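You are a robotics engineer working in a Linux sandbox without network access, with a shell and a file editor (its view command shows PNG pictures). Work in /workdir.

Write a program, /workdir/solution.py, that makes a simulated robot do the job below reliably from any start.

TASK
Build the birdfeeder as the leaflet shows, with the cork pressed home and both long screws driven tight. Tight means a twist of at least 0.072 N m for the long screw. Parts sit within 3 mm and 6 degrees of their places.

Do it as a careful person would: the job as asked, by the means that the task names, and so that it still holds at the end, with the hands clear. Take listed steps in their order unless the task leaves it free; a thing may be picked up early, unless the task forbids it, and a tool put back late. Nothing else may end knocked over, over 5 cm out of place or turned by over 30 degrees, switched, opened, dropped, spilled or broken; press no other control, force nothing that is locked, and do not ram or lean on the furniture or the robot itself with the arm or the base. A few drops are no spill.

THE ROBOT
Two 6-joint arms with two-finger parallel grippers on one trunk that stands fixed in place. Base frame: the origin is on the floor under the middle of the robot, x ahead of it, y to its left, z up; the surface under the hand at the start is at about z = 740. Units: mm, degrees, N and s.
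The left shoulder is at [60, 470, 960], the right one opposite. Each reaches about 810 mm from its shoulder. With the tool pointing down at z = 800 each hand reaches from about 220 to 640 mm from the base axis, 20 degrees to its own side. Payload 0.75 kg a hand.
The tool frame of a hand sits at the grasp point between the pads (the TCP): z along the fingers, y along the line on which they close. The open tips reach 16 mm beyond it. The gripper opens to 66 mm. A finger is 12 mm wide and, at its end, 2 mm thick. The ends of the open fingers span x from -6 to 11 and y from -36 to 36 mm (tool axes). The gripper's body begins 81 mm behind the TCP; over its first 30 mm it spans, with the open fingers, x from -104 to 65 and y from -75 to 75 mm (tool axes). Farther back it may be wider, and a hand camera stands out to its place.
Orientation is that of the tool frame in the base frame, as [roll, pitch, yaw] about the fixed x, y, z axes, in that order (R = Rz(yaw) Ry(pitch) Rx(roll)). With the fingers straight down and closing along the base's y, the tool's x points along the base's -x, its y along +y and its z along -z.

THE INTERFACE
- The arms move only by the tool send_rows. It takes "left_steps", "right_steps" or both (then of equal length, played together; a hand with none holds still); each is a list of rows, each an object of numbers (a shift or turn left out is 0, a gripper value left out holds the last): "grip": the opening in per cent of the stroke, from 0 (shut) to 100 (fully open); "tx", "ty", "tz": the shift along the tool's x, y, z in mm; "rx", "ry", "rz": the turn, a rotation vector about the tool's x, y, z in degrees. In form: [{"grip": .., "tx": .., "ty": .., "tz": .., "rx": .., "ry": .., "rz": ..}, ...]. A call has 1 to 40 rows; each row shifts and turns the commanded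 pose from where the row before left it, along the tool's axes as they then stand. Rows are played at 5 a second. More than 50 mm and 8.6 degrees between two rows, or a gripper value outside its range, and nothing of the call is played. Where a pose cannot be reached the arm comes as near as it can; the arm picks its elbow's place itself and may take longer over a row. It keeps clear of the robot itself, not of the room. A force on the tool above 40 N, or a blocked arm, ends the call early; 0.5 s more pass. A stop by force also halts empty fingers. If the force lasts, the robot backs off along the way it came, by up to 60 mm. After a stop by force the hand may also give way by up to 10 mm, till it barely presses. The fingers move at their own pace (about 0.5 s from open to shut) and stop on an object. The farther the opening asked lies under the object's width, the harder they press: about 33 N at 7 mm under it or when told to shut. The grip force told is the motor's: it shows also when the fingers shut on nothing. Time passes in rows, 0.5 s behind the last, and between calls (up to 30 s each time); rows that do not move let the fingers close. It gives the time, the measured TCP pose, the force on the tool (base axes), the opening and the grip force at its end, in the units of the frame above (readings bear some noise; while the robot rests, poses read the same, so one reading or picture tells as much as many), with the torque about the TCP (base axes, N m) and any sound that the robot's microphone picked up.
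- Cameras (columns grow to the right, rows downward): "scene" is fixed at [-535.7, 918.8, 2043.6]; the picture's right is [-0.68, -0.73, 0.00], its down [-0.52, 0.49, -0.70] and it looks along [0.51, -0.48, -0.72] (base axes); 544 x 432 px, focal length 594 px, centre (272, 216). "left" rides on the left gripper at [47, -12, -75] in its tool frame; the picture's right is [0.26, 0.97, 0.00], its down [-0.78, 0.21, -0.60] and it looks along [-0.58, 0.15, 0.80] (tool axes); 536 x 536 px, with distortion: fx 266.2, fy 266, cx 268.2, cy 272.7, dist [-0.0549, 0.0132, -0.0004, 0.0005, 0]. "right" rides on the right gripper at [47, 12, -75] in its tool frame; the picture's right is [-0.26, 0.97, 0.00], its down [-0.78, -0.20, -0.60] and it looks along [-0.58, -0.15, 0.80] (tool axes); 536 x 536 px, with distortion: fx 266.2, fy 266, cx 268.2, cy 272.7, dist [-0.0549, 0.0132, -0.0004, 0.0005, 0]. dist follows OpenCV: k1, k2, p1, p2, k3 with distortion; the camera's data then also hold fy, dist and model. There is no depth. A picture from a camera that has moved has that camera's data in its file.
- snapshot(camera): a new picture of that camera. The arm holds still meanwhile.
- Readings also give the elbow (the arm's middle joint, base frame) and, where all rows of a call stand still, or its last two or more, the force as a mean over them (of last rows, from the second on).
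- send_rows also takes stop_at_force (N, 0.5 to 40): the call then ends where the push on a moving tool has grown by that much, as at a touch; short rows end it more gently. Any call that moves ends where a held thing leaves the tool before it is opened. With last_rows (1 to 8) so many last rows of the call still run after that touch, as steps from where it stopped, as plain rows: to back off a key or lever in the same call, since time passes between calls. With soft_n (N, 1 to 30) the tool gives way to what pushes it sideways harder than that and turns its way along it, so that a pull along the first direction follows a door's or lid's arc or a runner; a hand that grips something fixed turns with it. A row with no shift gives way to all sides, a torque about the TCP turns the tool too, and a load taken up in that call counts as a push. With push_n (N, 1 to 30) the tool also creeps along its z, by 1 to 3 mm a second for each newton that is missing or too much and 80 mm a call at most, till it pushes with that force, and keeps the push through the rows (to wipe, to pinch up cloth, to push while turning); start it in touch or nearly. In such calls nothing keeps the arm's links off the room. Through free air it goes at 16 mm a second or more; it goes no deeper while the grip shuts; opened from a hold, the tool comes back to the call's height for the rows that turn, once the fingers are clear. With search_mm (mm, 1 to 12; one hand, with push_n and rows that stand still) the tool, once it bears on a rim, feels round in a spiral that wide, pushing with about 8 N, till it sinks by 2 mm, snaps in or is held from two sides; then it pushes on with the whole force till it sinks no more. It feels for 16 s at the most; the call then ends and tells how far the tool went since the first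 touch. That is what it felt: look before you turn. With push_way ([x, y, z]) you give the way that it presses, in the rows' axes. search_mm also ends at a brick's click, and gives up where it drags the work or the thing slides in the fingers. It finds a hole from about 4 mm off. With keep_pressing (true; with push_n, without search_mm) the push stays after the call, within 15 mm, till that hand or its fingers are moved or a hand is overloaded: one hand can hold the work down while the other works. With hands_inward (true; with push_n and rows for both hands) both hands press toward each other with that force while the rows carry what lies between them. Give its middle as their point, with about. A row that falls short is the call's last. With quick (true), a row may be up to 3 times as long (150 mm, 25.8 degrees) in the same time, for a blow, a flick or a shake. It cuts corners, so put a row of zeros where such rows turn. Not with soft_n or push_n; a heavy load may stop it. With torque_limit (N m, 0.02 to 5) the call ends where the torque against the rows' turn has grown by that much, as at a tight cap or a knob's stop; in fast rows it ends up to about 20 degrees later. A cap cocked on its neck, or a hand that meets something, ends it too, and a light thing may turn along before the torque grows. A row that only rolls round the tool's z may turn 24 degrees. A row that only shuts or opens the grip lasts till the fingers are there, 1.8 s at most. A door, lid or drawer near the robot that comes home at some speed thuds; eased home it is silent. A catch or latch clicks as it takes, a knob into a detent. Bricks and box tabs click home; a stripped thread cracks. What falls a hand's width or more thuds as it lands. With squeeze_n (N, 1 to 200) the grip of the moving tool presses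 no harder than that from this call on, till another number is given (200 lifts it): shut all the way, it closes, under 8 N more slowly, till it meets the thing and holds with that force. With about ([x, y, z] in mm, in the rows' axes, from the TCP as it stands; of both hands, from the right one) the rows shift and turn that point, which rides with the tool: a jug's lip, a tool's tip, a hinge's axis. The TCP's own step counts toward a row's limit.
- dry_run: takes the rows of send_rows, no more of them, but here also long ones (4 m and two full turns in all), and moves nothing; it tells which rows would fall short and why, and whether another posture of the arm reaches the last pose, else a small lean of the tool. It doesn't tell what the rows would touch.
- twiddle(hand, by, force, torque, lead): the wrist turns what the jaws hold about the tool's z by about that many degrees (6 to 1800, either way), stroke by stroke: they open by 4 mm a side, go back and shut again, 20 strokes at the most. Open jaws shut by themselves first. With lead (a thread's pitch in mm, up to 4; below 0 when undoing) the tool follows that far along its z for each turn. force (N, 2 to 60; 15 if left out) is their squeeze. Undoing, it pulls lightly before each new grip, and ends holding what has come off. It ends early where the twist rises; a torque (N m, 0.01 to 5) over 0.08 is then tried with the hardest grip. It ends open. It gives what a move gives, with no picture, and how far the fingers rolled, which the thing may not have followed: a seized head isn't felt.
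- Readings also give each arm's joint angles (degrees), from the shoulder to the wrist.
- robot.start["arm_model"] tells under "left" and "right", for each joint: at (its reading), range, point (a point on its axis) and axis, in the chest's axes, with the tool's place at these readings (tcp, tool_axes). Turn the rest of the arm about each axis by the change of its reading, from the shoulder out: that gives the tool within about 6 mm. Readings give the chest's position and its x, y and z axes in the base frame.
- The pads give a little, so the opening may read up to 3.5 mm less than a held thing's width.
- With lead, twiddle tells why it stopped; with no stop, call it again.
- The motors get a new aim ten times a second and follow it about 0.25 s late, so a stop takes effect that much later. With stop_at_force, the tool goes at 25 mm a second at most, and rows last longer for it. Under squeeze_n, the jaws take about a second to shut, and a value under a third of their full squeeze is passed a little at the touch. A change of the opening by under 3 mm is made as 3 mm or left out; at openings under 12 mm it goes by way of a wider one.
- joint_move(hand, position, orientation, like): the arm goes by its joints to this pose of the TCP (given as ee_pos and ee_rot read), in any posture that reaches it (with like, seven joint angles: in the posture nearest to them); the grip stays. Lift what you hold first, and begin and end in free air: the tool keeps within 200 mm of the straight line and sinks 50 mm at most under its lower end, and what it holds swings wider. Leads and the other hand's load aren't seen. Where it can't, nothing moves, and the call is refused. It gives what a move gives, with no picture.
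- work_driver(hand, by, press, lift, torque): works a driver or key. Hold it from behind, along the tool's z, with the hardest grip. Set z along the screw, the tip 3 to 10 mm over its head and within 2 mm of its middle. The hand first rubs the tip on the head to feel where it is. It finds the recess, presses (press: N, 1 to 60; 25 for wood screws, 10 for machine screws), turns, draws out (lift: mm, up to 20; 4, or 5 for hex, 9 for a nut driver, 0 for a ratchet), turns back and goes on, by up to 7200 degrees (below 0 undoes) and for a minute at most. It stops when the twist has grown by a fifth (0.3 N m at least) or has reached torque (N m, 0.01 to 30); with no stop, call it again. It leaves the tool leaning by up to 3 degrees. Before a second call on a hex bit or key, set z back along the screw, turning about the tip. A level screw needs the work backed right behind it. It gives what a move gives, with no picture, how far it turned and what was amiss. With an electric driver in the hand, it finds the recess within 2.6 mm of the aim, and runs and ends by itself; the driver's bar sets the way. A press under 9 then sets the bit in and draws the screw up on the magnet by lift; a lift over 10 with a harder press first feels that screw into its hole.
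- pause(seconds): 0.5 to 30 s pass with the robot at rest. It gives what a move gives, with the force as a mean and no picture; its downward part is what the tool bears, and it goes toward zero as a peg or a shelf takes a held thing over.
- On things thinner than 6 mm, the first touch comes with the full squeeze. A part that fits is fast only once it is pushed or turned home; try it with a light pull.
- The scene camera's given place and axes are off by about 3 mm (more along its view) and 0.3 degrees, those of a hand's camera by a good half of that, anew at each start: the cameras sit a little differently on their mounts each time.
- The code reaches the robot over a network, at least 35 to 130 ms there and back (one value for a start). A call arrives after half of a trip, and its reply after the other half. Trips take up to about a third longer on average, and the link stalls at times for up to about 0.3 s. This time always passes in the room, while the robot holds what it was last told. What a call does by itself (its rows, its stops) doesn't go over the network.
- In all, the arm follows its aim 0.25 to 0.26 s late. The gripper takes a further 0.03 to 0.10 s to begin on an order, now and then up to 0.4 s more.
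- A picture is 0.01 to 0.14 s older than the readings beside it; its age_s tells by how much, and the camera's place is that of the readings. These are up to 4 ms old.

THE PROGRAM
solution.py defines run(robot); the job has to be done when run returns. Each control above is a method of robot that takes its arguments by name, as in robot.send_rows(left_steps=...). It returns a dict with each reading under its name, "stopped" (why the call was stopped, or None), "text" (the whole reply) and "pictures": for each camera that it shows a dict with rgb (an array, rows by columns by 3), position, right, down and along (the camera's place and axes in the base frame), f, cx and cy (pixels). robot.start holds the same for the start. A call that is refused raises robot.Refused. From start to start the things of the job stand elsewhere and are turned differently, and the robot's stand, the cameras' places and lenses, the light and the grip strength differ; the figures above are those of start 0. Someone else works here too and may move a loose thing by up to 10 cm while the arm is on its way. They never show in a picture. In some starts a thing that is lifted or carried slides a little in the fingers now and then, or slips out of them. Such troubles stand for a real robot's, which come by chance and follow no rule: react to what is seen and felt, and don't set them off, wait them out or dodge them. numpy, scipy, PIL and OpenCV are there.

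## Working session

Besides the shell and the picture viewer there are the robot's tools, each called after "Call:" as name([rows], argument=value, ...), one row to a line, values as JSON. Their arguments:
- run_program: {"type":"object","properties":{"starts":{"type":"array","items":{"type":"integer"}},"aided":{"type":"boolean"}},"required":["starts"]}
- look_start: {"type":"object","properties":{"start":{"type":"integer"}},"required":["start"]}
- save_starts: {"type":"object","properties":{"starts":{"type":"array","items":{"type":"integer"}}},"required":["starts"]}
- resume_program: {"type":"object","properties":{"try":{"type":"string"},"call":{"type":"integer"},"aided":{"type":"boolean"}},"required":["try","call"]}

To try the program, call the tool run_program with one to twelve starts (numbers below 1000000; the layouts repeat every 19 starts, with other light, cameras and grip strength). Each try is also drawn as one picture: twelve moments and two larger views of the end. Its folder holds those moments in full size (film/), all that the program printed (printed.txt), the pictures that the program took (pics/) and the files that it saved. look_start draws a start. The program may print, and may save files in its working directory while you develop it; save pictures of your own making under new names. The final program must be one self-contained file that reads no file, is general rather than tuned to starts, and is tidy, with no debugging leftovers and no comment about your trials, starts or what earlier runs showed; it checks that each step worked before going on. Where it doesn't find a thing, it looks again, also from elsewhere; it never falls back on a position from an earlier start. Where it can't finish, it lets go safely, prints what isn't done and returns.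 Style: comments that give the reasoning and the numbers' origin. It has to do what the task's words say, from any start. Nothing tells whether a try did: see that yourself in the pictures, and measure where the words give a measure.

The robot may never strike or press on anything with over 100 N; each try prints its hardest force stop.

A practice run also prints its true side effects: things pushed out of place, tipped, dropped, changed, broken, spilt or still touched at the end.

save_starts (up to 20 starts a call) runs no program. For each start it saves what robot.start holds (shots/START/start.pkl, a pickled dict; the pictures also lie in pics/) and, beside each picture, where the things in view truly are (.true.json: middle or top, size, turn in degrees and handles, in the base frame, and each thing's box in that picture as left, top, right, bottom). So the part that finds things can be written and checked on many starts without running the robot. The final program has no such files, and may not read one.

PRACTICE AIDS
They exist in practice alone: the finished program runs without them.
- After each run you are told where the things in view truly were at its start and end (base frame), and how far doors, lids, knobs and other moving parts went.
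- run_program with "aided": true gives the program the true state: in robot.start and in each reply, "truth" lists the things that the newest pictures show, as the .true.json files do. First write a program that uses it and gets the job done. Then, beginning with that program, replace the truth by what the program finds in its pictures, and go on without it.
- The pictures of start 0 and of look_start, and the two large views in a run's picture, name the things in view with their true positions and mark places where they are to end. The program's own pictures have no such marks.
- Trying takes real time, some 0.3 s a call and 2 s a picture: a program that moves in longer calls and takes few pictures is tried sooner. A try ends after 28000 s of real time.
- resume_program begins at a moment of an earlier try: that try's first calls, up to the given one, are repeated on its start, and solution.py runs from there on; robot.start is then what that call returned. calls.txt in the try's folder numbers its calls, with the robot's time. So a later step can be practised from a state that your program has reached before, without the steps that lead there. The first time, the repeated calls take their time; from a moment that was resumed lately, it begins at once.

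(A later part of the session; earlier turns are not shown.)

```bash
cd /workdir; cat src/l_moves.py
```

```text
# ----------------------------------------------------------------------------
# Setting a held part in.
# ----------------------------------------------------------------------------
def offset(T, wanted):
    """How a pose lies against the wanted one: the shift in the room's axes, and the turn in degrees."""
    return T[:3, 3] - wanted[:3, 3], to_twist(T @ inv(wanted))[3:] / DEG


def scout(attempt, after):
    """Nothing for the first attempts; then unit shifts all round, each the golden angle on from the last."""
    return (attempt > after) * np.array([math.cos(2.4 * attempt), math.sin(2.4 * attempt)])


def lean_of(gable):
    """How far a seated gable leans outward, in degrees."""
    return -to_twist(inv(gable.seat) @ gable.T)[4] / DEG


def misfit(shape, T, wanted):
    """The largest shift of the shape's lowest corners, along each of the wanted pose's axes."""
    foot = shape.corners[shape.corners[:, 2] < shape.corners[:, 2].min() + 7]
    return np.abs(apply(inv(wanted) @ T, foot) - foot).max(0)


class Approach:
    """A held thing over its seat, which is given in the pose that frame() tells; the supports are the
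    things that this pose rests on. Where it can, the other hand comes to watch from the side."""

    def __init__(self, handling, hand, goal, frame, supports):
        self.handling, self.hand, self.thing, self.goal = handling, hand, hand.held, goal
        self.frame, self.supports = frame, supports
        bench, watcher = handling.bench, handling.bench.other(hand)
        hovers = (self.tool(self.over(goal.entry + share * HOVER)) for share in (1, 0.8, 0.6))
        hover, lowest = next((T for T in hovers if hand.joints_for(T, 1.0) is not None), None), self.tool(self.over(goal.short))
        postures = [None if T is None else hand.joints_for(T, 1.0)
                    for T in (hover, lowest, hand.standoff(lowest, hand.grasp.depth + 45))]
        bench.make_way(hand, postures)
        bench.travel(hand, postures[0])
        T = self.over(goal.entry + 3)
        nearest = min(supports[1:] or supports, key=lambda support: np.linalg.norm((support.pose() - T)[:3, 3]))
        points = watch_points(bench, watcher, self.thing, T, nearest, [q for q in postures if q is not None])
        self.eyes = [hand, watcher] if bench.visit(watcher, [q for _, q in points[:8]]) else [hand]
        if self.thing.kind is SCREW:
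            self.eyes.reverse()  # its own hand's camera looks along the way that it swings
        self.observe()

    def place(self, move=np.eye(4)):
        return self.frame() @ self.goal.seat @ move @ self.goal.likeness

    def over(self, height, aside=(0, 0)):
        return self.place(pose((*aside, height)))

    def tool(self, T):
        return T @ inv(self.thing.T)

    def height(self):
        return (self.thing.pose() - self.place())[2, 3]

    def miss(self, aside=(0, 0)):
        """How far the thing's tip, or the worse of its screw holes, is off its line."""
        points = [(s * GABLE_X * (self.thing.kind in (ROOF, HANGER)), 0, 0) for s in SIGNS]
        return np.linalg.norm((apply(self.thing.pose(), points) - apply(self.over(0, aside), points))[:, :2], axis=1).max()

    def observe(self):
        if self.thing.kind is SCREW:
            # A newton on its tip turns it between the pads.
            self.thing.belief.loosen(self.thing.block, self.hand.play_of(spread((0.3, 0.1, 0.3), (0.7, 4, 0.7))))
        seen = self.handling.look(self.eyes, *self.supports, self.thing)
        note('  off', tw(inv(self.place()) @ self.thing.pose()), 'sd', sds(self.thing.belief.doubt(self.supports[0], self.thing)))  # DEV
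        if not seen:
            raise Trouble(f'the {self.thing.kind.name} does not show in the hand')

    def go(self, height, aside=(0, 0), speed=SLOW, touch=True):
        self.hand.go(self.tool(self.over(height, aside)), speed, touch=touch)
        note('  go', height, tw(inv(self.over(height)) @ self.thing.pose()))  # DEV

    def align(self, height, tolerance, aside=(0, 0)):
        """Up to three moves through free air, each of which also improves the hand's trim."""
        for _ in range(3):
            if abs(self.height() - height) < 2.5 and self.miss(aside) < tolerance:
                return
            self.go(height, aside, touch=False)

    def touched(self):
        """After a touch the base may have slid a little."""
        if self.supports[0].kind is BASE:
            self.thing.belief.loosen(self.supports[0].block, lying(BASE, 1.2, 0.6) * (1, 1, 0, 0, 0, 1))
        self.observe()

    def rise(self, height, speed=SLOW):
        """Straight up from where it is, so that nothing is dragged along."""
        if self.height() < height - 2:
            self.hand.retreat(shifted(self.hand.pose(), (height - self.height()) * EZ), speed)

    def lift_out(self):
        self.rise(self.goal.entry + 8, STEADY / 2)

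    def splay(self):
        """The gables' outward lean in all, in degrees; a pane's end that has missed its groove makes 3.5 or more."""
        return sum(lean_of(t) for t in self.supports if t.kind is GABLE)

    def sits(self):
        """The cork stands proud till it is pressed, and a screw till it is driven. Heights of the wedge's and a
        pane's corners show only to 2.5 mm, but out of its seat either would stand 5 mm high or more."""
        kind = self.thing.kind
        miss = misfit(kind.shape, self.thing.pose(), self.place())
        note('seated?', kind.name, miss, tw(inv(self.supports[0].pose() @ self.goal.seat @ self.goal.likeness) @ self.thing.pose()))  # DEV
        limits = {CORK: (3, 3, 11), SCREW: (3, 3, 18), WEDGE: (2.5, 2.5, 3.8), PANE: (2.5, 2.5, 4.5)}
        return (miss < limits.get(kind, 2.5)).all() and (kind is not PANE or self.splay() < 2.5)

    def stroke(self, sign):
        return [self.tool(self.place(move)) for move in stroke(self.thing.kind, sign)]

    def slide_in(self):
        """Either end may go first: the one that is easier on the arm, and the other after a failure."""
        hand, thing = self.hand, self.thing
        strains = {sign: max(strain(hand, T) for T in self.stroke(sign)) for sign in SIGNS}
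        signs = sorted(SIGNS, key=strains.get)
        signs = [sign for sign in signs if strains[sign] < 10] or signs[:1]
        for attempt in range(4):
            sign = signs[attempt % len(signs)]
            hand.go(self.stroke(sign)[0], STEADY / 2)
            self.observe()
            self.handling.settle(hand, lambda: self.stroke(sign)[0], 1.8, 2)
            hand.trace(self.stroke(sign)[1:])
            self.touched()
            note('  splay', self.splay())  # DEV
            # The fingers may stand on the base and keep the part from sinking, so each try forgives a little more.
            proud = misfit(thing.shape, thing.pose(), self.over(min(self.height(), 0)))[2]
            if proud < STROKES[thing.kind][1] + 0.7 * attempt and self.splay() < 2:
                return
            self.lift_out()
        raise Trouble(f'the {thing.kind.name} does not go in')

    def lay_on(self):
        """Nothing guides roof and hanger along the ridge, and sliding them would tilt the gables. They are
        set down and lifted again till their holes are within the screws' play, 1.5 mm, of their line."""
        self.go(5, touch=False)
        self.observe()
        for attempt in range(8):
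            tolerance = 1.4 + 0.1 * attempt
            self.align(4, tolerance)
            self.go(-2)
            if self.miss() < tolerance:
                self.touched()
                if self.miss() < tolerance + 0.2 and self.height() < 2.5:
                    return
        raise Trouble(f'the {self.thing.kind.name} does not lie true')

    def poise(self, rim, tolerance, aside):
        """Brings the tip over a rim, higher than the arm scatters, and measures it there. aside() is its line."""
        self.rise(rim + 4.5)
        self.align(rim + 4.5, 2.5 * tolerance, aside())
        if self.height() > rim + 12:
            raise Trouble(f'the {self.thing.kind.name} is held up on its way')
        self.observe()
        self.align(rim + 4.5, tolerance, aside())

    def dips(self, rim, aside):
        """Lowers the tip only 6 mm past the rim, since pressed on it the arm springs aside; tells whether it went in."""
        self.go(rim - 6, aside)
        return self.height() < rim - 3.6

    def peck(self, rim, tolerance=1.2):
        """Lowers a shaft into a hole. Where it stops, it is measured again, and later aimed a millimetre off, all round."""
        for attempt in range(9):
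            aside = scout(attempt, 2)
            self.poise(rim, tolerance, lambda: aside)
            if self.dips(rim, aside):
                return
        raise Trouble(f'the {self.thing.kind.name} does not go in')

    def hole(self, kind):
        """How far the screw's hole in the roof or the hanger is off the seat."""
        part, = (support for support in self.supports if support.kind is kind)
        holes = apply(inv(self.frame() @ self.goal.seat) @ part.pose(), [(s * GABLE_X, 0, 0) for s in SIGNS])
        return min(holes[:, :2], key=np.linalg.norm)

    def thread(self):
        """Hanger and roof lie loose, and their holes a little apart. The tip is aimed between the two, but within
        the hanger's. If it then stands on the roof, it draws the hanger along to the roof's hole."""
        def between():
            apart = self.hole(ROOF) - self.hole(HANGER)
            return self.hole(HANGER) + apart / max(2, np.linalg.norm(apart) / 0.6)

        rim = self.goal.entry
        for attempt in range(10):
            stray = 0.7 * scout(attempt, 3)
            self.poise(rim, 1.1, lambda: between() + stray)
            note('  holes', self.hole(HANGER), self.hole(ROOF))  # DEV
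            if self.dips(rim, between() + stray):
                return
            # Vision tells the tip's height only to 2 mm, which is as much as the hanger's foot is thick.
            if self.height() < rim + 1:
                self.go(self.height() + 0.3, self.hole(ROOF) + 0.5 * unit(self.hole(ROOF) - self.hole(HANGER)))
                if self.dips(rim, self.hole(ROOF)):
                    return
        raise Trouble('the screw does not go in')

    def jog(self):
        """A screw that stands beside its pilot hole only spins, and under the bit its tip cannot slide. So the bit
        nudges the head from the side, from all four corners. That levers the tip across till it drops in.
        Bit and head touch 7.5 mm apart; the head has 1.5 mm of play."""
        self.rise(5)
        for angle in (45, 225, 135, 315):
            side = (turn(EZ, angle) @ EX)[:2]
            self.go(5, 11 * side, touch=False)
            self.go(-5, 11 * side)
            self.go(-5, 3.5 * side, SLOW / 3)
            self.hand.trace([self.tool(self.over(height, 10 * side)) for height in (-5, 5)])

    def sink(self):
        """The rest of the way down a groove or hole, in steps that keep a jam's force under 25 N."""
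        for height in np.linspace(self.height(), self.goal.short, 2 + int((self.height() - self.goal.short) / 25))[1:]:
            self.go(height, speed=STEADY / 2)
            if self.height() > height + 6:
                raise Trouble(f'the {self.thing.kind.name} sticks')

    def lower(self):
        """If it fails, the thing is drawn straight out again, so that no later move drags the work along."""
        kind, entry = self.thing.kind, self.goal.entry
        try:
            if self.supports[0].kind is not BASE:
                self.peck(entry)
                self.goal.likeness = np.eye(4)
            elif kind in STROKES:
                self.slide_in()
            elif kind is CORK:
                self.peck(entry, 2.0)
            elif kind is SCREW:
                self.thread()
                # Under hanger and roof comes the gable's rim, which stands true on the base.
                self.frame = self.supports[0].pose
                self.peck(GABLE_HEIGHT)
            else:
                self.lay_on()
            if entry > 10:
                self.sink()
        except Trouble:
            self.lift_out()
            raise


# ----------------------------------------------------------------------------
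# Handling: taking a thing, carrying it and letting go, each step checked by eye.
# ----------------------------------------------------------------------------
class Handling:
    def __init__(self, robot):
        self.bench = Bench(robot)
        self.survey = Survey(self.bench)
        self.belief, self.base = self.bench.belief, None

    def upset(self, thing):
        """The covariance of what may have befallen a thing unnoticed: a slide in the fingers, a tilt in its
        seat, a nudge on the table."""
        if thing.parent in self.bench.hands:
            return thing.parent.play_of(spread((3, 0.3, 3), (1.5, 5, 1.5)))
        if thing.kind is SCREW and thing.parent is self.base:
            return np.diag(np.square(spread((0.3, 0.3, 6), (0.4, 0.4, 0.1))))
        if thing.kind is SCREW:
            return None  # the block is fixed and holds it straight
        if thing.seat is None:
            return np.diag(np.square(lying(thing.kind, 6, 4) if thing.parent is None else spread(2.5, 2)))
        if thing.kind in (GABLE, ROOF, HANGER):
            return np.diag(np.square(spread(0.3, (0.3, 3, 0.3)) if thing.kind is GABLE else lying(thing.kind, 3, 2)))
        return None

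    def look(self, eyes, *things):
        """A picture from each of these hands. What a thing rests in is measured before it; tells whether the
        last thing was seen."""
        views = [self.bench.snap(hand) for hand in eyes]
        order = [carrier for thing in things for carrier in reversed(thing.carriers()) if isinstance(carrier, Thing)]
        thing = things[-1]
        seen = {thing: self.bench.measure(views, thing, self.upset(thing)) for thing in dict.fromkeys(order)}[thing]
        if not seen and thing.parent in self.bench.hands and thing.kind is not SCREW:
            seen = self.hangs_lower(views, thing)
        long = thing.kind is PERCH and thing.seat is None or thing.kind is PANE and thing.parent in eyes and len(eyes) > 1
        if seen and (thing.parent is None or long) and self.bench.slide(views, thing):
            seen = self.bench.measure(views, thing, self.upset(thing))
        if seen and thing.kind is GABLE and thing.parent is None and self.bench.faces_away(views, thing):
            thing.put(None, thing.T @ flat(0, 0, 0, 180), lying(GABLE, 2, 1))
            seen = self.bench.measure(views, thing)
        return seen

    def hangs_lower(self, views, thing):
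        """Whether a held thing shows where it would be had it slid down between the pads, by up to as much as
        they reached over it. Each search covers some 10 mm either way."""
        grasp, before = thing.parent.grasp, self.belief.state()
        overlap = thing.shape.corners[:, 2].max() - apply(grasp.T, grasp.contact)[2]
        for drop in np.arange(16, overlap + 4, 16):
            thing.T = thing.T @ pose(-drop * EZ)
            if self.bench.measure(views, thing, self.upset(thing)):
                note('  hangs lower', drop)  # DEV
                return True
            self.belief.restore(before)
        return False

    def review(self, thing, anchor, *others):
        """Looks at a thing from where an empty hand sees it best against the anchor; tells whether it shows."""
        hands = [hand for hand in self.bench.hands if hand.held is None]
        points = {hand: watch_points(self.bench, hand, thing, thing.pose(), anchor)[:8] for hand in hands}
        for hand in sorted(hands, key=lambda hand: points[hand][0][0] if points[hand] else math.inf):
            if self.bench.visit(hand, [q for _, q in points[hand]]) and self.look([hand], anchor, *others, thing):
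                return True
        return False

    def settle(self, hand, target, tolerance, tries=3):
        """Small moves till the fingers' ends are within the tolerance of where target() has them.
        Tells how far off they were at the last check."""
        for _ in range(tries):
            error = apply(hand.pose(), TIP) - apply(target(), TIP)
            note('  settle', error)  # DEV
            if np.linalg.norm(error / tolerance) < 1:
                break
            hand.go(target(), SLOW)
        return np.linalg.norm(error)

    def reach_for(self, hand, thing, grasp):
        """Brings the open fingers round the thing. False if it was not where the plan had it."""
        planned = thing.pose() @ grasp.T

        def target():
            return thing.pose() @ grasp.T

        def still_there():
            if not self.look([hand], thing):
                thing.lost = True
            shift, turned = offset(target(), planned)
            return not thing.lost and np.linalg.norm(shift) < 14 and np.linalg.norm(turned) < 9

        postures = [hand.joints_for(T) for T in (hand.standoff(planned, grasp.depth + LOOK), planned)]
        self.bench.make_way(hand, postures)
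        self.bench.travel(hand, postures[0], OPENING)
        if not still_there():
            return False
        hand.go(hand.standoff(target(), grasp.depth), width=grasp.opening)
        if not still_there():
            return False
        self.settle(hand, lambda: hand.standoff(target(), grasp.depth), (3, 3, 5))
        hand.go(target(), STEADY / 2)
        if self.settle(hand, target, (2.5, 2.5, 1.2 if thing.kind in (WEDGE, PERCH, CORK, HANGER) else 2.5)) > 4.5:
            # The fingers stand on something, or the robot holds them off its stand; either way it has cut the aim short.
            hand.aim, thing.lost = None, True
            hand.shyness += 0.8 * (planned[0, 3] < 215)
            raise Trouble(f'the fingers do not get to the {thing.kind.name}')
        return True

    def close_on(self, hand, thing, grasp):
        """The pads centre the thing and turn its faces to theirs."""
        if thing.kind is PERCH and grasp.contact[2] > TIP[2] - 2.5:
            # The lower finger is all but on the table. Nearly shut, it lets the hand come down past the perch's axis.
            hand.open_to(13.5)
            hand.go(thing.pose() @ grasp.T @ pose(3.5 * EZ), SLOW, touch=True)
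        hand.open_to(0)
        note('grip', thing.kind.name, hand.width, tw(inv(grasp.T) @ inv(thing.pose()) @ hand.pose()))  # DEV
        if not grasp.holds(hand):
            hand.open_to(grasp.opening)
            thing.lost = True
            raise Trouble(f'the grasp missed the {thing.kind.name}')
        contact = grasp.T @ pose(grasp.contact)
        if thing.parent and thing.parent.kind not in (BASE, ROOF):
            thing.home = thing.parent, thing.T
        thing.pass_to(hand, scatter_about(contact, spread((0.4, 3, 0.4), (3, 0.7, 4)) * (1 + 2 * grasp.rough)))
        squared, firm = adjoint(inv(contact)), spread((30, 0.2, 30), (2, 30, 0.4)) * (1 + 5 * grasp.rough)
        self.belief.learn(hand, thing, inv(grasp.T), squared.T @ np.diag(firm ** -2.0) @ squared)
        hand.held, hand.grasp, thing.seat = thing, grasp, None

    def take(self, hand, thing, grasp):
        """A thing that stays behind by 14 mm as the fingers rise hangs by their very ends, or is still in its
        rack. It is put down again, to be taken anew."""
        if self.reach_for(hand, thing, grasp):
            lift, place, parent, T = lift_of(thing), thing.pose(), thing.parent, thing.T
            self.close_on(hand, thing, grasp)
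            hand.retreat(shifted(hand.pose(), lift), STEADY / 2)
            if thing.kind is not SCREW and self.look([hand], thing) and (grasp.T @ thing.T)[2, 3] < -14:
                note('put down again', tw(grasp.T @ thing.T))  # DEV
                hand.go(place @ inv(thing.T), SLOW, touch=True)
                self.let_go(hand, parent, spread(1, 1))
                thing.put(parent, T, lying(thing.kind, 2, 2))

    def let_go(self, hand, parent, deviations):
        """The aim is first taken back to where the hand is, or it would spring forward as it opens."""
        thing, grasp = hand.held, hand.grasp
        hand.play([hand.aim_for(hand.q)])
        thing.pass_to(parent, deviations)
        hand.held = None
        hand.open_to(min(grasp.opening, grasp.size + 10))
        hand.back_off(*(grasp.depth + more for more in (45, 25, 10)))
        hand.open_to(OPENING)

    def set_down(self, hand, goal):
        """Puts the held thing on the table."""
        thing = hand.held
        postures = [hand.joints_for(shifted(goal.T, height * EZ) @ inv(thing.T)) for height in (HOVER, 0)]
        self.bench.make_way(hand, postures)
        self.bench.travel(hand, postures[0])
        self.look([hand], thing)
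        hand.go(shifted(goal.T, -1.5 * EZ) @ inv(thing.T), STEADY / 2, touch=True)
        self.let_go(hand, None, spread(1, 1))
        T = thing.pose()
        thing.put(None, flat(*T[:2, 3], TABLE, yaw_of(T)) @ thing.kind.rests[0], lying(thing.kind, 3, 3))
        thing.lost = not self.look([hand], thing)

    def put_back(self, hand):
        """Stands the held thing in the rack or block that it came from. If it has turned between the pads, it may
        be out of reach upright; it then enters with some of that lean, which the hole takes out of it."""
        thing, (holder, T) = hand.held, hand.held.home
        entry, turned = 2 * holder.shape.half[2] - T[2, 3], to_twist(hand.grasp.T @ thing.T) * (0, 0, 0, 1, 1, 0)
        over = shifted(holder.pose() @ T, (entry + 0.6 * HOVER) * EZ)
        lean = next((from_twist(share * turned) for share in (0, 0.3, 0.6)
                     if hand.joints_for(over @ from_twist(share * turned) @ inv(thing.T), 1.5) is not None), from_twist(turned))
        Approach(self, hand, Goal(holder.pose() @ T, entry, T, lean), holder.pose, [holder]).lower()
        self.let_go(hand, holder, spread(0.6, 0.5))

    def anchors(self, kind):
        """The seated parts that a part of that kind rests on or passes through."""
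        kinds = {PANE: [GABLE], ROOF: [GABLE], CORK: [ROOF], HANGER: [ROOF], SCREW: [ROOF, HANGER]}.get(kind, [])
        return [thing for thing in self.bench.things if thing.kind in kinds and thing.seat is not None]

    def feeder(self, kind):
        """The base's pose as it counts for that kind. Roof and hanger lie loose and a little off: the cork
        goes with the roof, hanger and screws midway between all the holes that have to line up."""
        frames = [a.pose() @ inv(a.seat) for a in self.anchors(kind) if a.kind is not GABLE]
        frames += [self.base.pose()] * (kind is not CORK or not frames)
        ends = np.mean([apply(T, [(s * GABLE_X, 0, RIDGE) for s in SIGNS]) for T in frames], 0)
        return flat(*ends.mean(0)[:2], self.base.pose()[2, 3], heading(ends[1] - ends[0]))

    def stand(self, screw, T, sunk):
        """A screw's holes leave it a millimetre of play at the head. It has sunk by up to twice `sunk` mm."""
        screw.put(self.base, shifted(T, -sunk * EZ), spread((0.3, 0.3, 1.2 * sunk), (0.4, 0.4, 0.1)))

    def seat(self, hand, goal):
        """Sets the held part in, lets go, and looks whether it sits."""
        thing, kind = hand.held, hand.held.kind
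        approach = Approach(self, hand, goal, lambda: self.feeder(kind), [self.base] + self.anchors(kind))
        approach.lower()
        wanted = inv(self.base.pose()) @ approach.place()
        self.let_go(hand, approach.supports[-1] if kind is CORK else self.base, spread(0.6, 0.5))
        if kind is SCREW:
            self.stand(thing, wanted, 1.0)
        elif kind in STROKES:
            thing.put(self.base, wanted, spread((0.4, 0.4, 0.3), 0.3))
        seen = self.look(approach.eyes, *approach.supports, thing)
        if not (seen and approach.sits()):
            # One pair of pictures can mislead, and taking a part out again has its own risks.
            seen = self.review(thing, approach.supports[-1], *approach.supports) or seen
        # A screw has nowhere to go but down its holes. Its head alone may be too small to show; the driver will feel it.
        thing.lost = not seen and kind is not SCREW
        if not thing.lost and approach.sits():
            thing.seat = goal.seat @ goal.likeness
```

```bash
cd /workdir; cat src/d_arm.py src/c_parts.py src/g_space.py
```

```text
# ----------------------------------------------------------------------------
# Belief: one Kalman filter over the arms' hidden errors and the poses of all things.
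# ----------------------------------------------------------------------------
class Belief:
    """Each member owns a block of the state and has locate(): its pose in the room, and how a change
    of the state twists that pose (in the room's axes)."""
    SIZE = 204  # two arms of 30 numbers, and up to 24 things of 6

    def __init__(self):
        self.P = np.zeros((self.SIZE, self.SIZE))
        self.members, self.used = [], 0

    def enter(self, member, deviations):
        member.block = slice(self.used, self.used + len(deviations))
        self.used += len(deviations)
        self.members.append(member)
        self.reset(member.block, deviations)

    def reset(self, block, deviations):
        self.P[block, :] = self.P[:, block] = 0
        self.loosen(block, deviations)

    def loosen(self, block, deviations):
        self.P[block, block] += np.diag(np.square(deviations)) if np.ndim(deviations) == 1 else deviations

    def state(self):
        return self.P.copy(), [member.estimate() for member in self.members]

    def restore(self, state):
        self.P = state[0].copy()
        for member, estimate in zip(self.members, state[1]):
            member.estimate(estimate)

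    def relative(self, a, b):
        """b's pose in a's frame (the room's if a is None), and how the state twists it in b's own axes."""
        T, J = b.locate()
        Ta, Ja = a.locate() if a else (np.eye(4), 0)
        return inv(Ta) @ T, adjoint(inv(T)) @ (J - Ja)

    def doubt(self, a, b):
        G = self.relative(a, b)[1]
        return G @ self.P @ G.T

    def learn(self, a, b, T, weight, pull=0.0):
        """Takes in that b's pose in a's frame is T, twisted by what solves weight @ twist = pull."""
        total = np.zeros(self.SIZE)
        for _ in range(3):
            now, G = self.relative(a, b)
            PG = self.P @ G.T
            gain = PG @ np.linalg.inv(np.eye(6) + weight @ G @ PG)
            step = gain @ (pull + weight @ (to_twist(inv(now) @ T) + G @ total)) - total
            total += step
            for member in self.members:
                member.nudge(step[member.block])
            if np.abs((G @ step)[3:]).max() < 0.3 * DEG:
                break
        self.P -= gain @ weight @ PG.T
        self.P = (self.P + self.P.T) / 2


class Thing:
    """Its pose is kept in its parent's frame: the room (None), a hand, or the thing that it sits in."""

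    def __init__(self, belief, kind, T, deviations, parent=None):
        self.belief, self.kind, self.shape, self.T, self.parent = belief, kind, kind.shape, T, parent
        self.seat = None     # its place in the base's frame, once it sits there
        self.home = None     # the rack or block that it was taken from, and its pose in that
        self.lost = False
        self.least = min(kind.least, 0.32)   # low views show fewer of its edges than those from above
        belief.enter(self, deviations)

    def nudge(self, step):
        if step.any():
            self.T = self.T @ from_twist(step)

    def estimate(self, T=None):
        self.T = self.T if T is None else T
        return self.T

    def carriers(self):
        """Itself, and all that it rests in."""
        return [self] + (self.parent.carriers() if isinstance(self.parent, Thing) else [self.parent])

    def missing(self):
        return any(isinstance(carrier, Thing) and carrier.lost for carrier in self.carriers())

    def pose(self):
        return self.parent.pose() @ self.T if self.parent else self.T

    def locate(self):
        T, J = self.parent.locate() if self.parent else (np.eye(4), np.zeros((6, Belief.SIZE)))
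        T = T @ self.T
        J[:, self.block] += adjoint(T)
        return T, J

    def pass_to(self, parent, deviations):
        """Changes the parent and keeps the pose, which the change disturbs by about the deviations."""
        self.T, G = self.belief.relative(parent, self)
        P = self.belief.P
        P[self.block, :] = G @ P
        P[:, self.block] = P @ G.T
        self.parent = parent
        self.belief.loosen(self.block, deviations)

    def put(self, parent, T, deviations):
        self.parent, self.T = parent, T
        self.belief.reset(self.block, deviations)


# ----------------------------------------------------------------------------
# The arms. Link lengths and joint ranges are those of robot.start["arm_model"].
# ----------------------------------------------------------------------------
UPPER_ARM, FOREARM, WRIST = np.array([60.0, 0, 300]), 300.0, 199.8
LOWEST, HIGHEST = np.array([-175, -104, 2, -175, 8, -175]), np.array([175, 70, 178, 175, 126, 175])
REACH = 604.0  # of the wrist from the shoulder, with the arm all but stretched
TIP = np.array([3.5, 0, 16])  # the middle of the fingers' ends
OPENING = 66.0

# The gripper in the tool frame, from the task's figures and from its outline in the hand cameras.
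# A finger's y counts outward from its pad.
FINGER = ([(x, y, 16) for x in (-1.2, 8.7) for y in (0, 1.5)] + [(-23, 5.5, -53), (-23, 27, -53), (20, 5, -37), (20, 22, -37)],
          [(x, y, z) for x, z in ((19, -42), (26, -45), (28, -52), (20, -75), (-30, -75), (-30, -64), (-23, -53))
           for y in (6.5, 26.5)])
GRIPPER_BODY = [box(-38, 28, -76, 76, -108, -75, False), box(-40, 30, -25, 25, -170, -108, False),
                box(-120, -40, -26, 26, -146, -89, False)]

# The stand's table-like top as the robot keeps clear of it, some 5 mm larger than it is, and each arm's turret on it.
STAND = Shape([box(-100, 175, -700, 700, 770, 837, False)] + [drum(95, 2, 837, 1000, (60, s * 470)) for s in SIGNS])


def rotation_y(a):
    c, s = math.cos(a), math.sin(a)
    return np.array([[c, 0, s], [0, 1, 0], [-s, 0, c]])


def rotation_z(a):
    c, s = math.cos(a), math.sin(a)
    return np.array([[c, -s, 0], [s, c, 0], [0, 0, 1]])


class Arm:
    """q holds the six joint angles as they are read. The true arm differs by `error`: an offset and a
    scale error at each joint, a twist of the arm on its stand, one of the camera on the hand, and a
    small twist of the hand that changes with the posture and stands for everything else."""
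    WANDER = spread(0.3, 0.04)
    DEVIATIONS = np.r_[0.7, 0.7, 0.7, 2.5, 2.5, 2.5, [0.12] * 6, spread(4, 0.2), spread(1.5, 0.2), WANDER]

    def __init__(self, belief, name, start):
        self.belief, self.name, self.side = belief, name, 1 if name == 'left' else -1
        self.shoulder = np.array([60.0, 470.0 * self.side, 960.0])
        self.error = np.zeros(30)
        belief.enter(self, self.DEVIATIONS)
        self.held, self.shapes = None, {}
        self.q = self.solve(self.reading(start))
        self.width = start[name + '_grip_width']
        self.mount = inv(self.reading(start)) @ given_pose(start['pictures'][name])
        self.lens = Lens(start['pictures'][name])
        self.clarity = 1.0   # how clearly its camera shows edges, against a sharp one

    def reading(self, reply):
        axes = Rotation.from_euler('xyz', reply[self.name + '_ee_rot'], degrees=True).as_matrix()
        return pose(reply[self.name + '_ee_pos'], axes)

    def links(self, q):
        """The ideal arm: its tool pose, and a point and the axis of each joint."""
        a = np.asarray(q) * DEG
        turret = rotation_z(-self.side * a[0])
        fore = turret @ rotation_y(a[1] + a[2])
        rolled = fore @ rotation_z(-self.side * a[3])
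        hand = rolled @ rotation_y(a[4]) @ rotation_z(-self.side * a[5])
        elbow = self.shoulder + turret @ rotation_y(a[1]) @ UPPER_ARM
        wrist = elbow + FOREARM * fore[:, 2]
        points = np.array([self.shoulder, self.shoulder, elbow, wrist, wrist, wrist])
        axes = np.array([-self.side * EZ, turret[:, 1], turret[:, 1], -self.side * fore[:, 2], rolled[:, 1],
                         -self.side * hand[:, 2]])
        return pose(wrist + WRIST * hand[:, 2], hand), points, axes

    def solve(self, T, reach=None):
        """The ideal arm's joint angles, elbow up; None where the wrist is beyond the reach, if one is given."""
        x, y, z = T[:3, 3] - WRIST * T[:3, 2] - self.shoulder
        span, upper = math.sqrt(x * x + y * y + z * z), math.hypot(60, 300)
        if reach and not 120 < span < reach:
            return None
        azimuth, slope = math.atan2(y, x), math.atan2(math.hypot(x, y), z)
        lower = slope - math.acos(min(1, (upper ** 2 + span ** 2 - FOREARM ** 2) / (2 * upper * span))) - math.atan2(60, 300)
        fore = slope + math.acos(min(1, (FOREARM ** 2 + span ** 2 - upper ** 2) / (2 * FOREARM * span)))
        R = (rotation_z(azimuth) @ rotation_y(fore)).T @ T[:3, :3]
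        return np.array([-self.side * azimuth, lower, fore - lower, -self.side * math.atan2(R[1, 2], R[0, 2]),
                         math.acos(np.clip(R[2, 2], -1, 1)), -self.side * math.atan2(R[2, 1], -R[2, 0])]) / DEG

    def footing(self):
        return pose(self.shoulder) @ from_twist(self.error[12:18]) @ pose(-self.shoulder)

    def bent(self, q):
        return q + self.error[:6] + self.error[6:12] * q / 100

    def pose(self, q=None):
        """Where the tool truly is."""
        return self.footing() @ self.links(self.bent(self.q if q is None else q))[0] @ from_twist(self.error[24:])

    def joints_for(self, T, margin=3.0):
        """The readings at which the tool truly is at T, or None. The margin is in degrees from the joints' ends;
        each also keeps the wrist 3 mm from the stretch, where the elbow swings far for every millimetre."""
        q = self.solve(inv(self.footing()) @ T @ inv(from_twist(self.error[24:])), REACH - 3 * min(margin, 4))
        if q is None:
            return None
        q = (q - self.error[:6]) / (1 + self.error[6:12] / 100)
        return q if (q > LOWEST + margin).all() and (q < HIGHEST - margin).all() and abs(q[3]) < 120 else None

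    def locate(self, q=None):
        q = self.q if q is None else q
        _, points, axes = self.links(self.bent(q))
        T, footing = self.pose(q), self.footing()
        joints = adjoint(footing) @ np.c_[np.cross(points, axes), axes].T * DEG
        J = np.zeros((6, Belief.SIZE))
        J[:, self.block] = np.c_[joints, joints * q / 100, adjoint(footing @ pose(self.shoulder)), np.zeros((6, 6)), adjoint(T)]
        return T, J

    def camera_on_hand(self):
        return self.mount @ from_twist(self.error[18:24])

    def nudge(self, step):
        self.error += step

    def estimate(self, error=None):
        self.error = self.error if error is None else error.copy()
        return self.error.copy()

    def moved_to(self, q):
        """What was learnt of the posture's own error fades over some 40 degrees of joint travel."""
        keep = math.exp(-np.linalg.norm(q - self.q) / 40)
        block = slice(self.block.stop - 6, self.block.stop)
        self.error[24:] *= keep
        self.belief.P[block, :] *= keep
        self.belief.P[:, block] *= keep
        self.belief.loosen(block, self.WANDER * math.sqrt(1 - keep ** 2))
        self.q = q

    def fingers(self, width):
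        return [np.array(points) * (1, s, 1) + (0, s * width / 2, 0) for s in SIGNS for points in FINGER]

    def gripper(self, width=None):
        width = int(round(self.width if width is None else width))
        if width not in self.shapes:
            camera = box(28, 65, -12 * self.side - 14, -12 * self.side + 14, -98, -67, False)
            self.shapes[width] = Shape([Hull(points) for points in self.fingers(width)] + GRIPPER_BODY + [camera])
        return self.shapes[width]

    def load(self):
        return [(self.held.shape, self.held.T)] if self.held else []

    def bones(self, q):
        """Points along the upper arm, forearm and wrist; the links are some 40 mm thick around them."""
        T, points, _ = self.links(self.bent(q))
        return np.vstack([np.linspace(points[1], points[2], 6)[2:], np.linspace(points[2], points[3], 11)[1:],
                          apply(T, (0, 0, -165))])


# ----------------------------------------------------------------------------
# The kit. Sizes are in mm, measured in close pictures of the parts. A thing's frame lies in the
# middle of its underside as it stands, with x along the feeder's ridge (a perch's: on its axis).
# ----------------------------------------------------------------------------
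TABLE = 740.0
SIGNS = (-1, 1)
FLOOR = 16.0                     # the tray's floor
GABLE_X = 75.0                   # gables and screws stand this far from the middle
GABLE_HEIGHT = 100.0
GROOVE_Y = 36.2                  # the gables' grooves, and so the panes, stand this far from the ridge
RIDGE = FLOOR + GABLE_HEIGHT + 18.2   # the top of the roof's ridge board
SLOT = 28.2                      # the perch rack's slots lie this far from its middle
FOOT = 2.2                       # the hanger's foot
SCREW_LENGTH, SCREW_HEAD = 132.0, 4.0
THREAD = FLOOR + SCREW_LENGTH - SCREW_HEAD - RIDGE - FOOT   # a screw stands on the floor and is driven this far


def on_table(x, y, z):
    """Edges on the table are lost in their own shadow."""
    return z < 0.5


def base_shape():
    prisms = [box(-110, 110, -75, 75, 0, FLOOR)]
    for s in SIGNS:
        prisms += [box(-110, 110, s * 67, s * 75, FLOOR, 28), box(s * 102, s * 110, -67, 67, FLOOR, 28),
                   box(s * 59.5, s * 65.5, -56.5, 56.5, FLOOR, 25), box(s * 84.5, s * 90.5, -56.5, 56.5, FLOOR, 25),
                   box(-59.5, 59.5, s * 20.8, s * 25.2, FLOOR, 21)]
        for t in SIGNS:
            prisms += [box(s * 65.5, s * 84.5, t * 50.5, t * 56.5, FLOOR, 25), box(s * 86, s * 110, t * 75, t * 107.3, 0, 10),
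                       box(s * 86, s * 110, t * 80.7, t * 87.5, 10, 20), box(s * 86, s * 110, t * 100.5, t * 107.3, 10, 20),
                       box(s * 103, s * 110, t * 87.5, t * 100.5, 10, 20)]
    return Shape(prisms, [((s * GABLE_X, 0, FLOOR), EZ, 2.7, True) for s in SIGNS], skip=on_table)


def gable_shape():
    """The grooves, 4.4 wide and 6 deep, are in the +x face."""
    def outline(*ys):
        return [(ys[-1], 0), (ys[0], 0)] + [(y, min(100, 100 - 0.462 * (abs(y) - 22))) for y in ys]

    prisms = [Prism(outline(-50, -22, 22, 50), 0, -9, 3), Prism(outline(-34, -22, 22, 34), 0, 3, 9)]
    for s in SIGNS:
        prisms += [Prism(outline(s * 38.4, s * 50), 0, 3, 9), box(3, 9, s * 34, s * 38.4, 0, 22.5)]
    return Shape(prisms, [((0, 0, 100), EZ, 3.35, True)], step=2.5)


def roof_shape():
    prisms = [box(-110, 110, -22, 22, 24.2, 42)]
    prisms += [Prism([(s * 22, 24.2), (s * 73.9, 0), (s * 74, 6.7), (s * 22, 31.1)], 0, -110, 110) for s in SIGNS]
    return Shape(prisms, [((x, 0, 42), EZ, r, True) for x, r in ((-GABLE_X, 3.7), (0, 13.5), (GABLE_X, 3.7))])


def hanger_shape():
    prisms, rings = [box(-60.4, 60.4, -11.9, 11.9, 35.6, 37.6), drum(12.5, 1, -2.4, 2.4, (49.7, 0))], []
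    for s in SIGNS:
        prisms += [box(s * 60.4, s * 62.4, -11.9, 11.9, 0, 37.6), box(s * 62.4, s * 88, -11.9, 11.9, 0, FOOT)]
        rings += [((s * GABLE_X, 0, FOOT), EZ, 3.5, True), ((0, s * 2.4, 49.7), s * EY, 12.5, False),
                  ((0, s * 2.4, 49.7), s * EY, 7.9, True)]
    return Shape(prisms, rings, step=2)


def driver_shape():
    """From the bit's tip up: shaft, nose with the way bar, rounded body with a black pad on each x face."""
    c, r = 14.8, 6.2
    prisms = [Prism([(20.7, c), (c, 20.7), (-c, 20.7), (-20.7, c), (-20.7, -c), (-c, -20.7), (c, -20.7), (20.7, -c)],
                    2, 113, 219.5, False),
              drum(14, 2, 90, 113), drum(3, 2, 0, 90), box(-4.5, 4.5, -24, 24, 91, 102, False)]
    rods, lines = [((0, 0, 96), (0, 0, 112), 14.1, 14.1), ((0, 0, 20), (0, 0, 84), 3.1, 3.1)], []
    for s, t in itertools.product(SIGNS, SIGNS):
        z = 166.2 + t * (53.8 - r)
        rods += [((s * c, t * c, 112.4 + r), (s * c, t * c, 220 - r), r, r, (s, t, 0)),
                 ((s * c, -c, z), (s * c, c, z), r, r, (s, 0, t)), ((-c, s * c, z), (c, s * c, z), r, r, (0, s, t))]
        lines += [((s * 21, t * 13.6, 126.2), (s * 21, t * 13.6, 190.5), s * EX, s * EX),
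                  ((s * 21, -13.6, 158.3 + t * 32.2), (s * 21, 13.6, 158.3 + t * 32.2), s * EX, s * EX)]
    return Shape(prisms, (), rods, lines, step=2.5)


def pane_rack_shape():
    rails = [box(-84.8, 84.8, s * 30 + t * 2.4, s * 30 + t * 10, 7.6, 27.8) for s in SIGNS for t in SIGNS]
    return Shape([box(-84.8, 84.8, -49.7, 49.7, 0, 7.6)] + rails, skip=on_table)


def perch_rack_shape():
    prisms = [box(-62.3, 62.3, -5.8, 5.8, 0, 4.8)]
    for s in SIGNS:
        prisms += [box(s * 62.3, s * 78, -45, 45, 0, 9.7)]
        prisms += [box(s * 62.3, s * 78, c + t * 7.2, c + t * 11.6, 9.7, 15.7) for c in (-SLOT, SLOT) for t in SIGNS]
    return Shape(prisms, skip=on_table)


class Kind:
    """colour: its class in View.colours. least: the support below which a fit is taken for chance, some 0.7
    of what a right one has. mass: kg, from its volume. symmetry: the turn about z that leaves it the same.
    lift: how far it must rise to come clear of a rack. entry: how deep it goes into its seat.
    rests: the poses in which it is found on the table."""

    def __init__(self, name, shape, colour, least, mass=0.0, symmetry=180, lift=25, entry=0, rests=(np.eye(4),)):
        self.name, self.shape, self.colour, self.least, self.mass = name, shape, colour, least, mass
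        self.symmetry, self.lift, self.entry, self.rests = symmetry, lift, entry, rests


BASE = Kind('base', base_shape(), 'wood', 0.45, 0.35)
WEDGE = Kind('wedge', Shape([Prism([(-20, 0), (20, 0), (20, 12.7), (0, 31.8), (-20, 12.7)], 0, -59, 59)], step=2),
             'wood', 0.2, 0.05, entry=9)
PERCH = Kind('perch', Shape([drum(6, 0, -102, 102)], [((s * 102, 0, 0), s * EX, 6, False) for s in SIGNS],
                            [((-102, 0, 0), (102, 0, 0), 6, 6)], step=2),
             'pale', 0.28, 0.015, entry=10, rests=(pose((0, 0, 6)), pose((0, 0, 15.7))))
GABLE = Kind('gable', gable_shape(), 'wood', 0.3, 0.09, symmetry=360, entry=9)
PANE = Kind('pane', Shape([box(-71.4, 71.4, -1.5, 1.5, 0, 68)], step=2.5,
                          skip=lambda x, y, z: (np.abs(x) > 68) & (np.abs(z - 34) > 31)),
            'grey', 0.22, 0.035, lift=32, entry=72)
ROOF = Kind('roof', roof_shape(), 'green', 0.4, 0.2, entry=6)
CORK = Kind('cork', Shape([drum(17, 2, 12, 23.3), drum(11.3, 2, 0, 12)],
                          [((0, 0, 23.2), EZ, 16.9, False), ((0, 0, 12.3), -EZ, 16.9, False)],
                          [((0, 0, 13), (0, 0, 22), 17, 17)], step=1.5), 'pale', 0.28, 0.005, symmetry=15, entry=12)
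HANGER = Kind('hanger', hanger_shape(), 'grey', 0.25, 0.1)
SCREW = Kind('screw', Shape([drum(2, 2, 0, 128), drum(4.5, 2, 128, 132)],
                            [((0, 0, 131.8), EZ, 4.4, False), ((0, 0, 128), -EZ, 4.4, False), ((0, 0, 0.5), -EZ, 2.1, False)],
                            [((0, 0, 2), (0, 0, 127), 2.35, 2.35), ((0, 0, 128), (0, 0, 132), 4.5, 4.5)], step=2),
             'grey', 0.18, 0.013, symmetry=15, lift=68, entry=RIDGE + FOOT - FLOOR)
DRIVER = Kind('driver', driver_shape(), 'red', 0.18, 0.3, lift=78, rests=(pose((0, 0, 6)),))
PANE_RACK = Kind('pane rack', pane_rack_shape(), 'pale', 0.33)
PERCH_RACK = Kind('perch rack', perch_rack_shape(), 'pale', 0.3)
SCREW_BLOCK = Kind('screw block', Shape([box(-46, 46, -20.3, 20.3, 0, 62)], skip=on_table), 'pale', 0.3)
DRIVER_BLOCK = Kind('driver block', Shape([box(-96, 96, -32, 32, 0, 70)],
                                          [((s * 41.5, 0, 70), EZ, 4, True) for s in SIGNS], skip=on_table), 'pale', 0.3)
HAND_DRIVER = Kind('hand driver', Shape([drum(18, 2, 90, 197), drum(3, 2, 70, 90)]), 'pale', 1.0)
LEAFLET = Kind('leaflet', Shape([Prism([(-96, 0), (96, 0), (57, 265)], 0, -210, 210, False)], step=6,
                                lines=[((s * 211, -93, 5), (s * 211, 55, 261), (0, -0.87, 0.5), s * EX) for s in SIGNS]
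                                + [((-211, -93.5, 4.5), (211, -93.5, 4.5), (0, -0.87, 0.5), (0, -0.87, 0.5))]),
               'grey', 0.3, symmetry=360)

# Where the leaflet puts each part, in the base's frame.
SEATS = {
    WEDGE: [flat(0, 0, FLOOR)],
    PERCH: [flat(0, s * 94, 16) for s in SIGNS],
    GABLE: [flat(-GABLE_X, 0, FLOOR), flat(GABLE_X, 0, FLOOR, 180)],
    PANE: [flat(0, GROOVE_Y, FLOOR + 22.5), flat(0, -GROOVE_Y, FLOOR + 22.5, 180)],
    ROOF: [flat(0, 0, RIDGE - 42)],
    CORK: [flat(0, 0, RIDGE - 12)],
    HANGER: [flat(0, 0, RIDGE)],
    SCREW: [flat(s * GABLE_X, 0, FLOOR) for s in SIGNS],
}


# ----------------------------------------------------------------------------
# Room to move.
# ----------------------------------------------------------------------------
LINK = 42.0      # an arm's half thickness
BERTH = 22.0     # kept on journeys: the tool trails its aim and cuts corners by some 10 mm


class Space:
    """What one hand has to keep clear of: the table, the stand, solids as (shape, pose), and the other
    arm in some postures. A load is a (shape, pose in the hand)."""

    def __init__(self, hand, solids, other=None, postures=(), furniture=True):
        self.hand, self.solids, self.furniture = hand, list(solids), furniture
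        self.bones = np.vstack([other.bones(q) for q in postures]) if postures else np.zeros((0, 3))
        for q in postures:
            self.solids += [(shape, other.pose(q) @ T) for shape, T in [(other.gripper(OPENING), np.eye(4))] + other.load()]
        self.middles = np.array([apply(T, shape.middle) for shape, T in self.solids]).reshape(-1, 3)
        self.radii = np.array([shape.radius for shape, _ in self.solids])

    def gaps(self, q, width, load=(), enough=BERTH):
        """The room to each obstacle, up to enough."""
        hand = self.hand
        T, gripper, bones = hand.pose(q), hand.gripper(width), hand.bones(q)
        if self.furniture:
            yield gap(STAND, np.eye(4), gripper, hand.aim_for(q), enough + hand.shyness + 1) - hand.shyness
        for shape, at in [(gripper, T)] + [(shape, T @ held) for shape, held in load]:
            if self.furniture:
                yield apply(at, shape.corners)[:, 2].min() - TABLE
                yield gap(STAND, np.eye(4), shape, at, enough) + 4
            for k in np.flatnonzero(np.linalg.norm(self.middles - apply(at, shape.middle), axis=1)
                                    < self.radii + shape.radius + enough):
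                yield gap(shape, at, *self.solids[k], enough)
            if len(self.bones):
                yield shape.distance(apply(inv(at), self.bones)).min() - LINK
        apart = np.linalg.norm(self.middles[:, None] - bones, axis=2).min(1, initial=np.inf)
        for k in np.flatnonzero(apart < self.radii + LINK + enough):
            shape, at = self.solids[k]
            yield shape.distance(apply(inv(at), bones)).min() - LINK
        yield np.linalg.norm(self.bones[:, None] - bones, axis=2).min(initial=np.inf) - 2 * LINK

    def room(self, q, width, load=(), enough=BERTH):
        return min(enough, *self.gaps(q, width, load, enough))

    def crowding(self, q, width, load=(), least=0.5):
        """A cost for every obstacle within 12 mm; infinite where one is closer than `least`."""
        cost = 0.0
        for room in self.gaps(q, width, load, 12.0):
            if room < least:
                return math.inf
            cost += (max(12 - room, 0) / 8) ** 3
        return cost

    def raised(self, q, by):
        """The joints with the tool shifted, and drawn toward the shoulder where it is then out of reach."""
        T = shifted(self.hand.links(q)[0], by)
        wrist = T[:3, 3] - WRIST * T[:3, 2] - self.hand.shoulder
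        beyond = np.linalg.norm(wrist[:2]) - math.sqrt(max((REACH - 20) ** 2 - wrist[2] ** 2, 0))
        q_up = self.hand.solve(shifted(T, -max(beyond, 0) * unit(wrist * (1, 1, 0))))
        return np.clip(q + wrap(q_up - q), LOWEST + 5, HIGHEST - 5)

    def route(self, start, goal, width, load=(), tries=60, berth=BERTH):
        """Joint waypoints by way of a point over either end, with the corners cut: as low as gives the full
        berth, which grows from what there is at the ends. Then by points drawn at random; None if all fail."""
        ends = [self.room(q, width, load) - 1.5 for q in (start, goal)]
        random = np.random.default_rng(0)
        rises = [(a * EZ, b * EZ) for a, b in ((0, 0), (40, 40), (90, 40), (40, 90), (100, 100), (170, 40), (40, 170),
                                               (170, 170), (250, 100), (100, 250), (260, 260))]
        rises += [random.uniform((-1, -1, 0.3), (1, 1, 1.6), (2, 3)) * random.uniform(30, 200, (2, 1)) for _ in range(tries)]
        for first, second in rises:
            corners = np.array([start, self.raised(start, first), self.raised(goal, second), goal])
            path = np.vstack([np.linspace(a, b, 1 + int(np.abs(b - a).max() / 2), endpoint=False)
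                              for a, b in zip(corners, corners[1:])] + [goal])
            for _ in range(8):
                path[1:-1] = (path[:-2] + path[1:-1] + path[2:]) / 3
            poses = [self.hand.links(q)[0] for q in path]
            length = np.r_[0, np.cumsum([size_of(inv(a) @ b) for a, b in zip(poses, poses[1:])])]
            need = np.minimum(berth - 0.1, np.minimum(ends[0] + np.maximum(length - 20, 0) / 6,
                                                      ends[1] + np.maximum(length[-1] - length - 20, 0) / 6))
            if all(room >= need[k] for k in random.permutation(len(path)) for room in self.gaps(path[k], width, load)):
                return path[1:]
        return None
```

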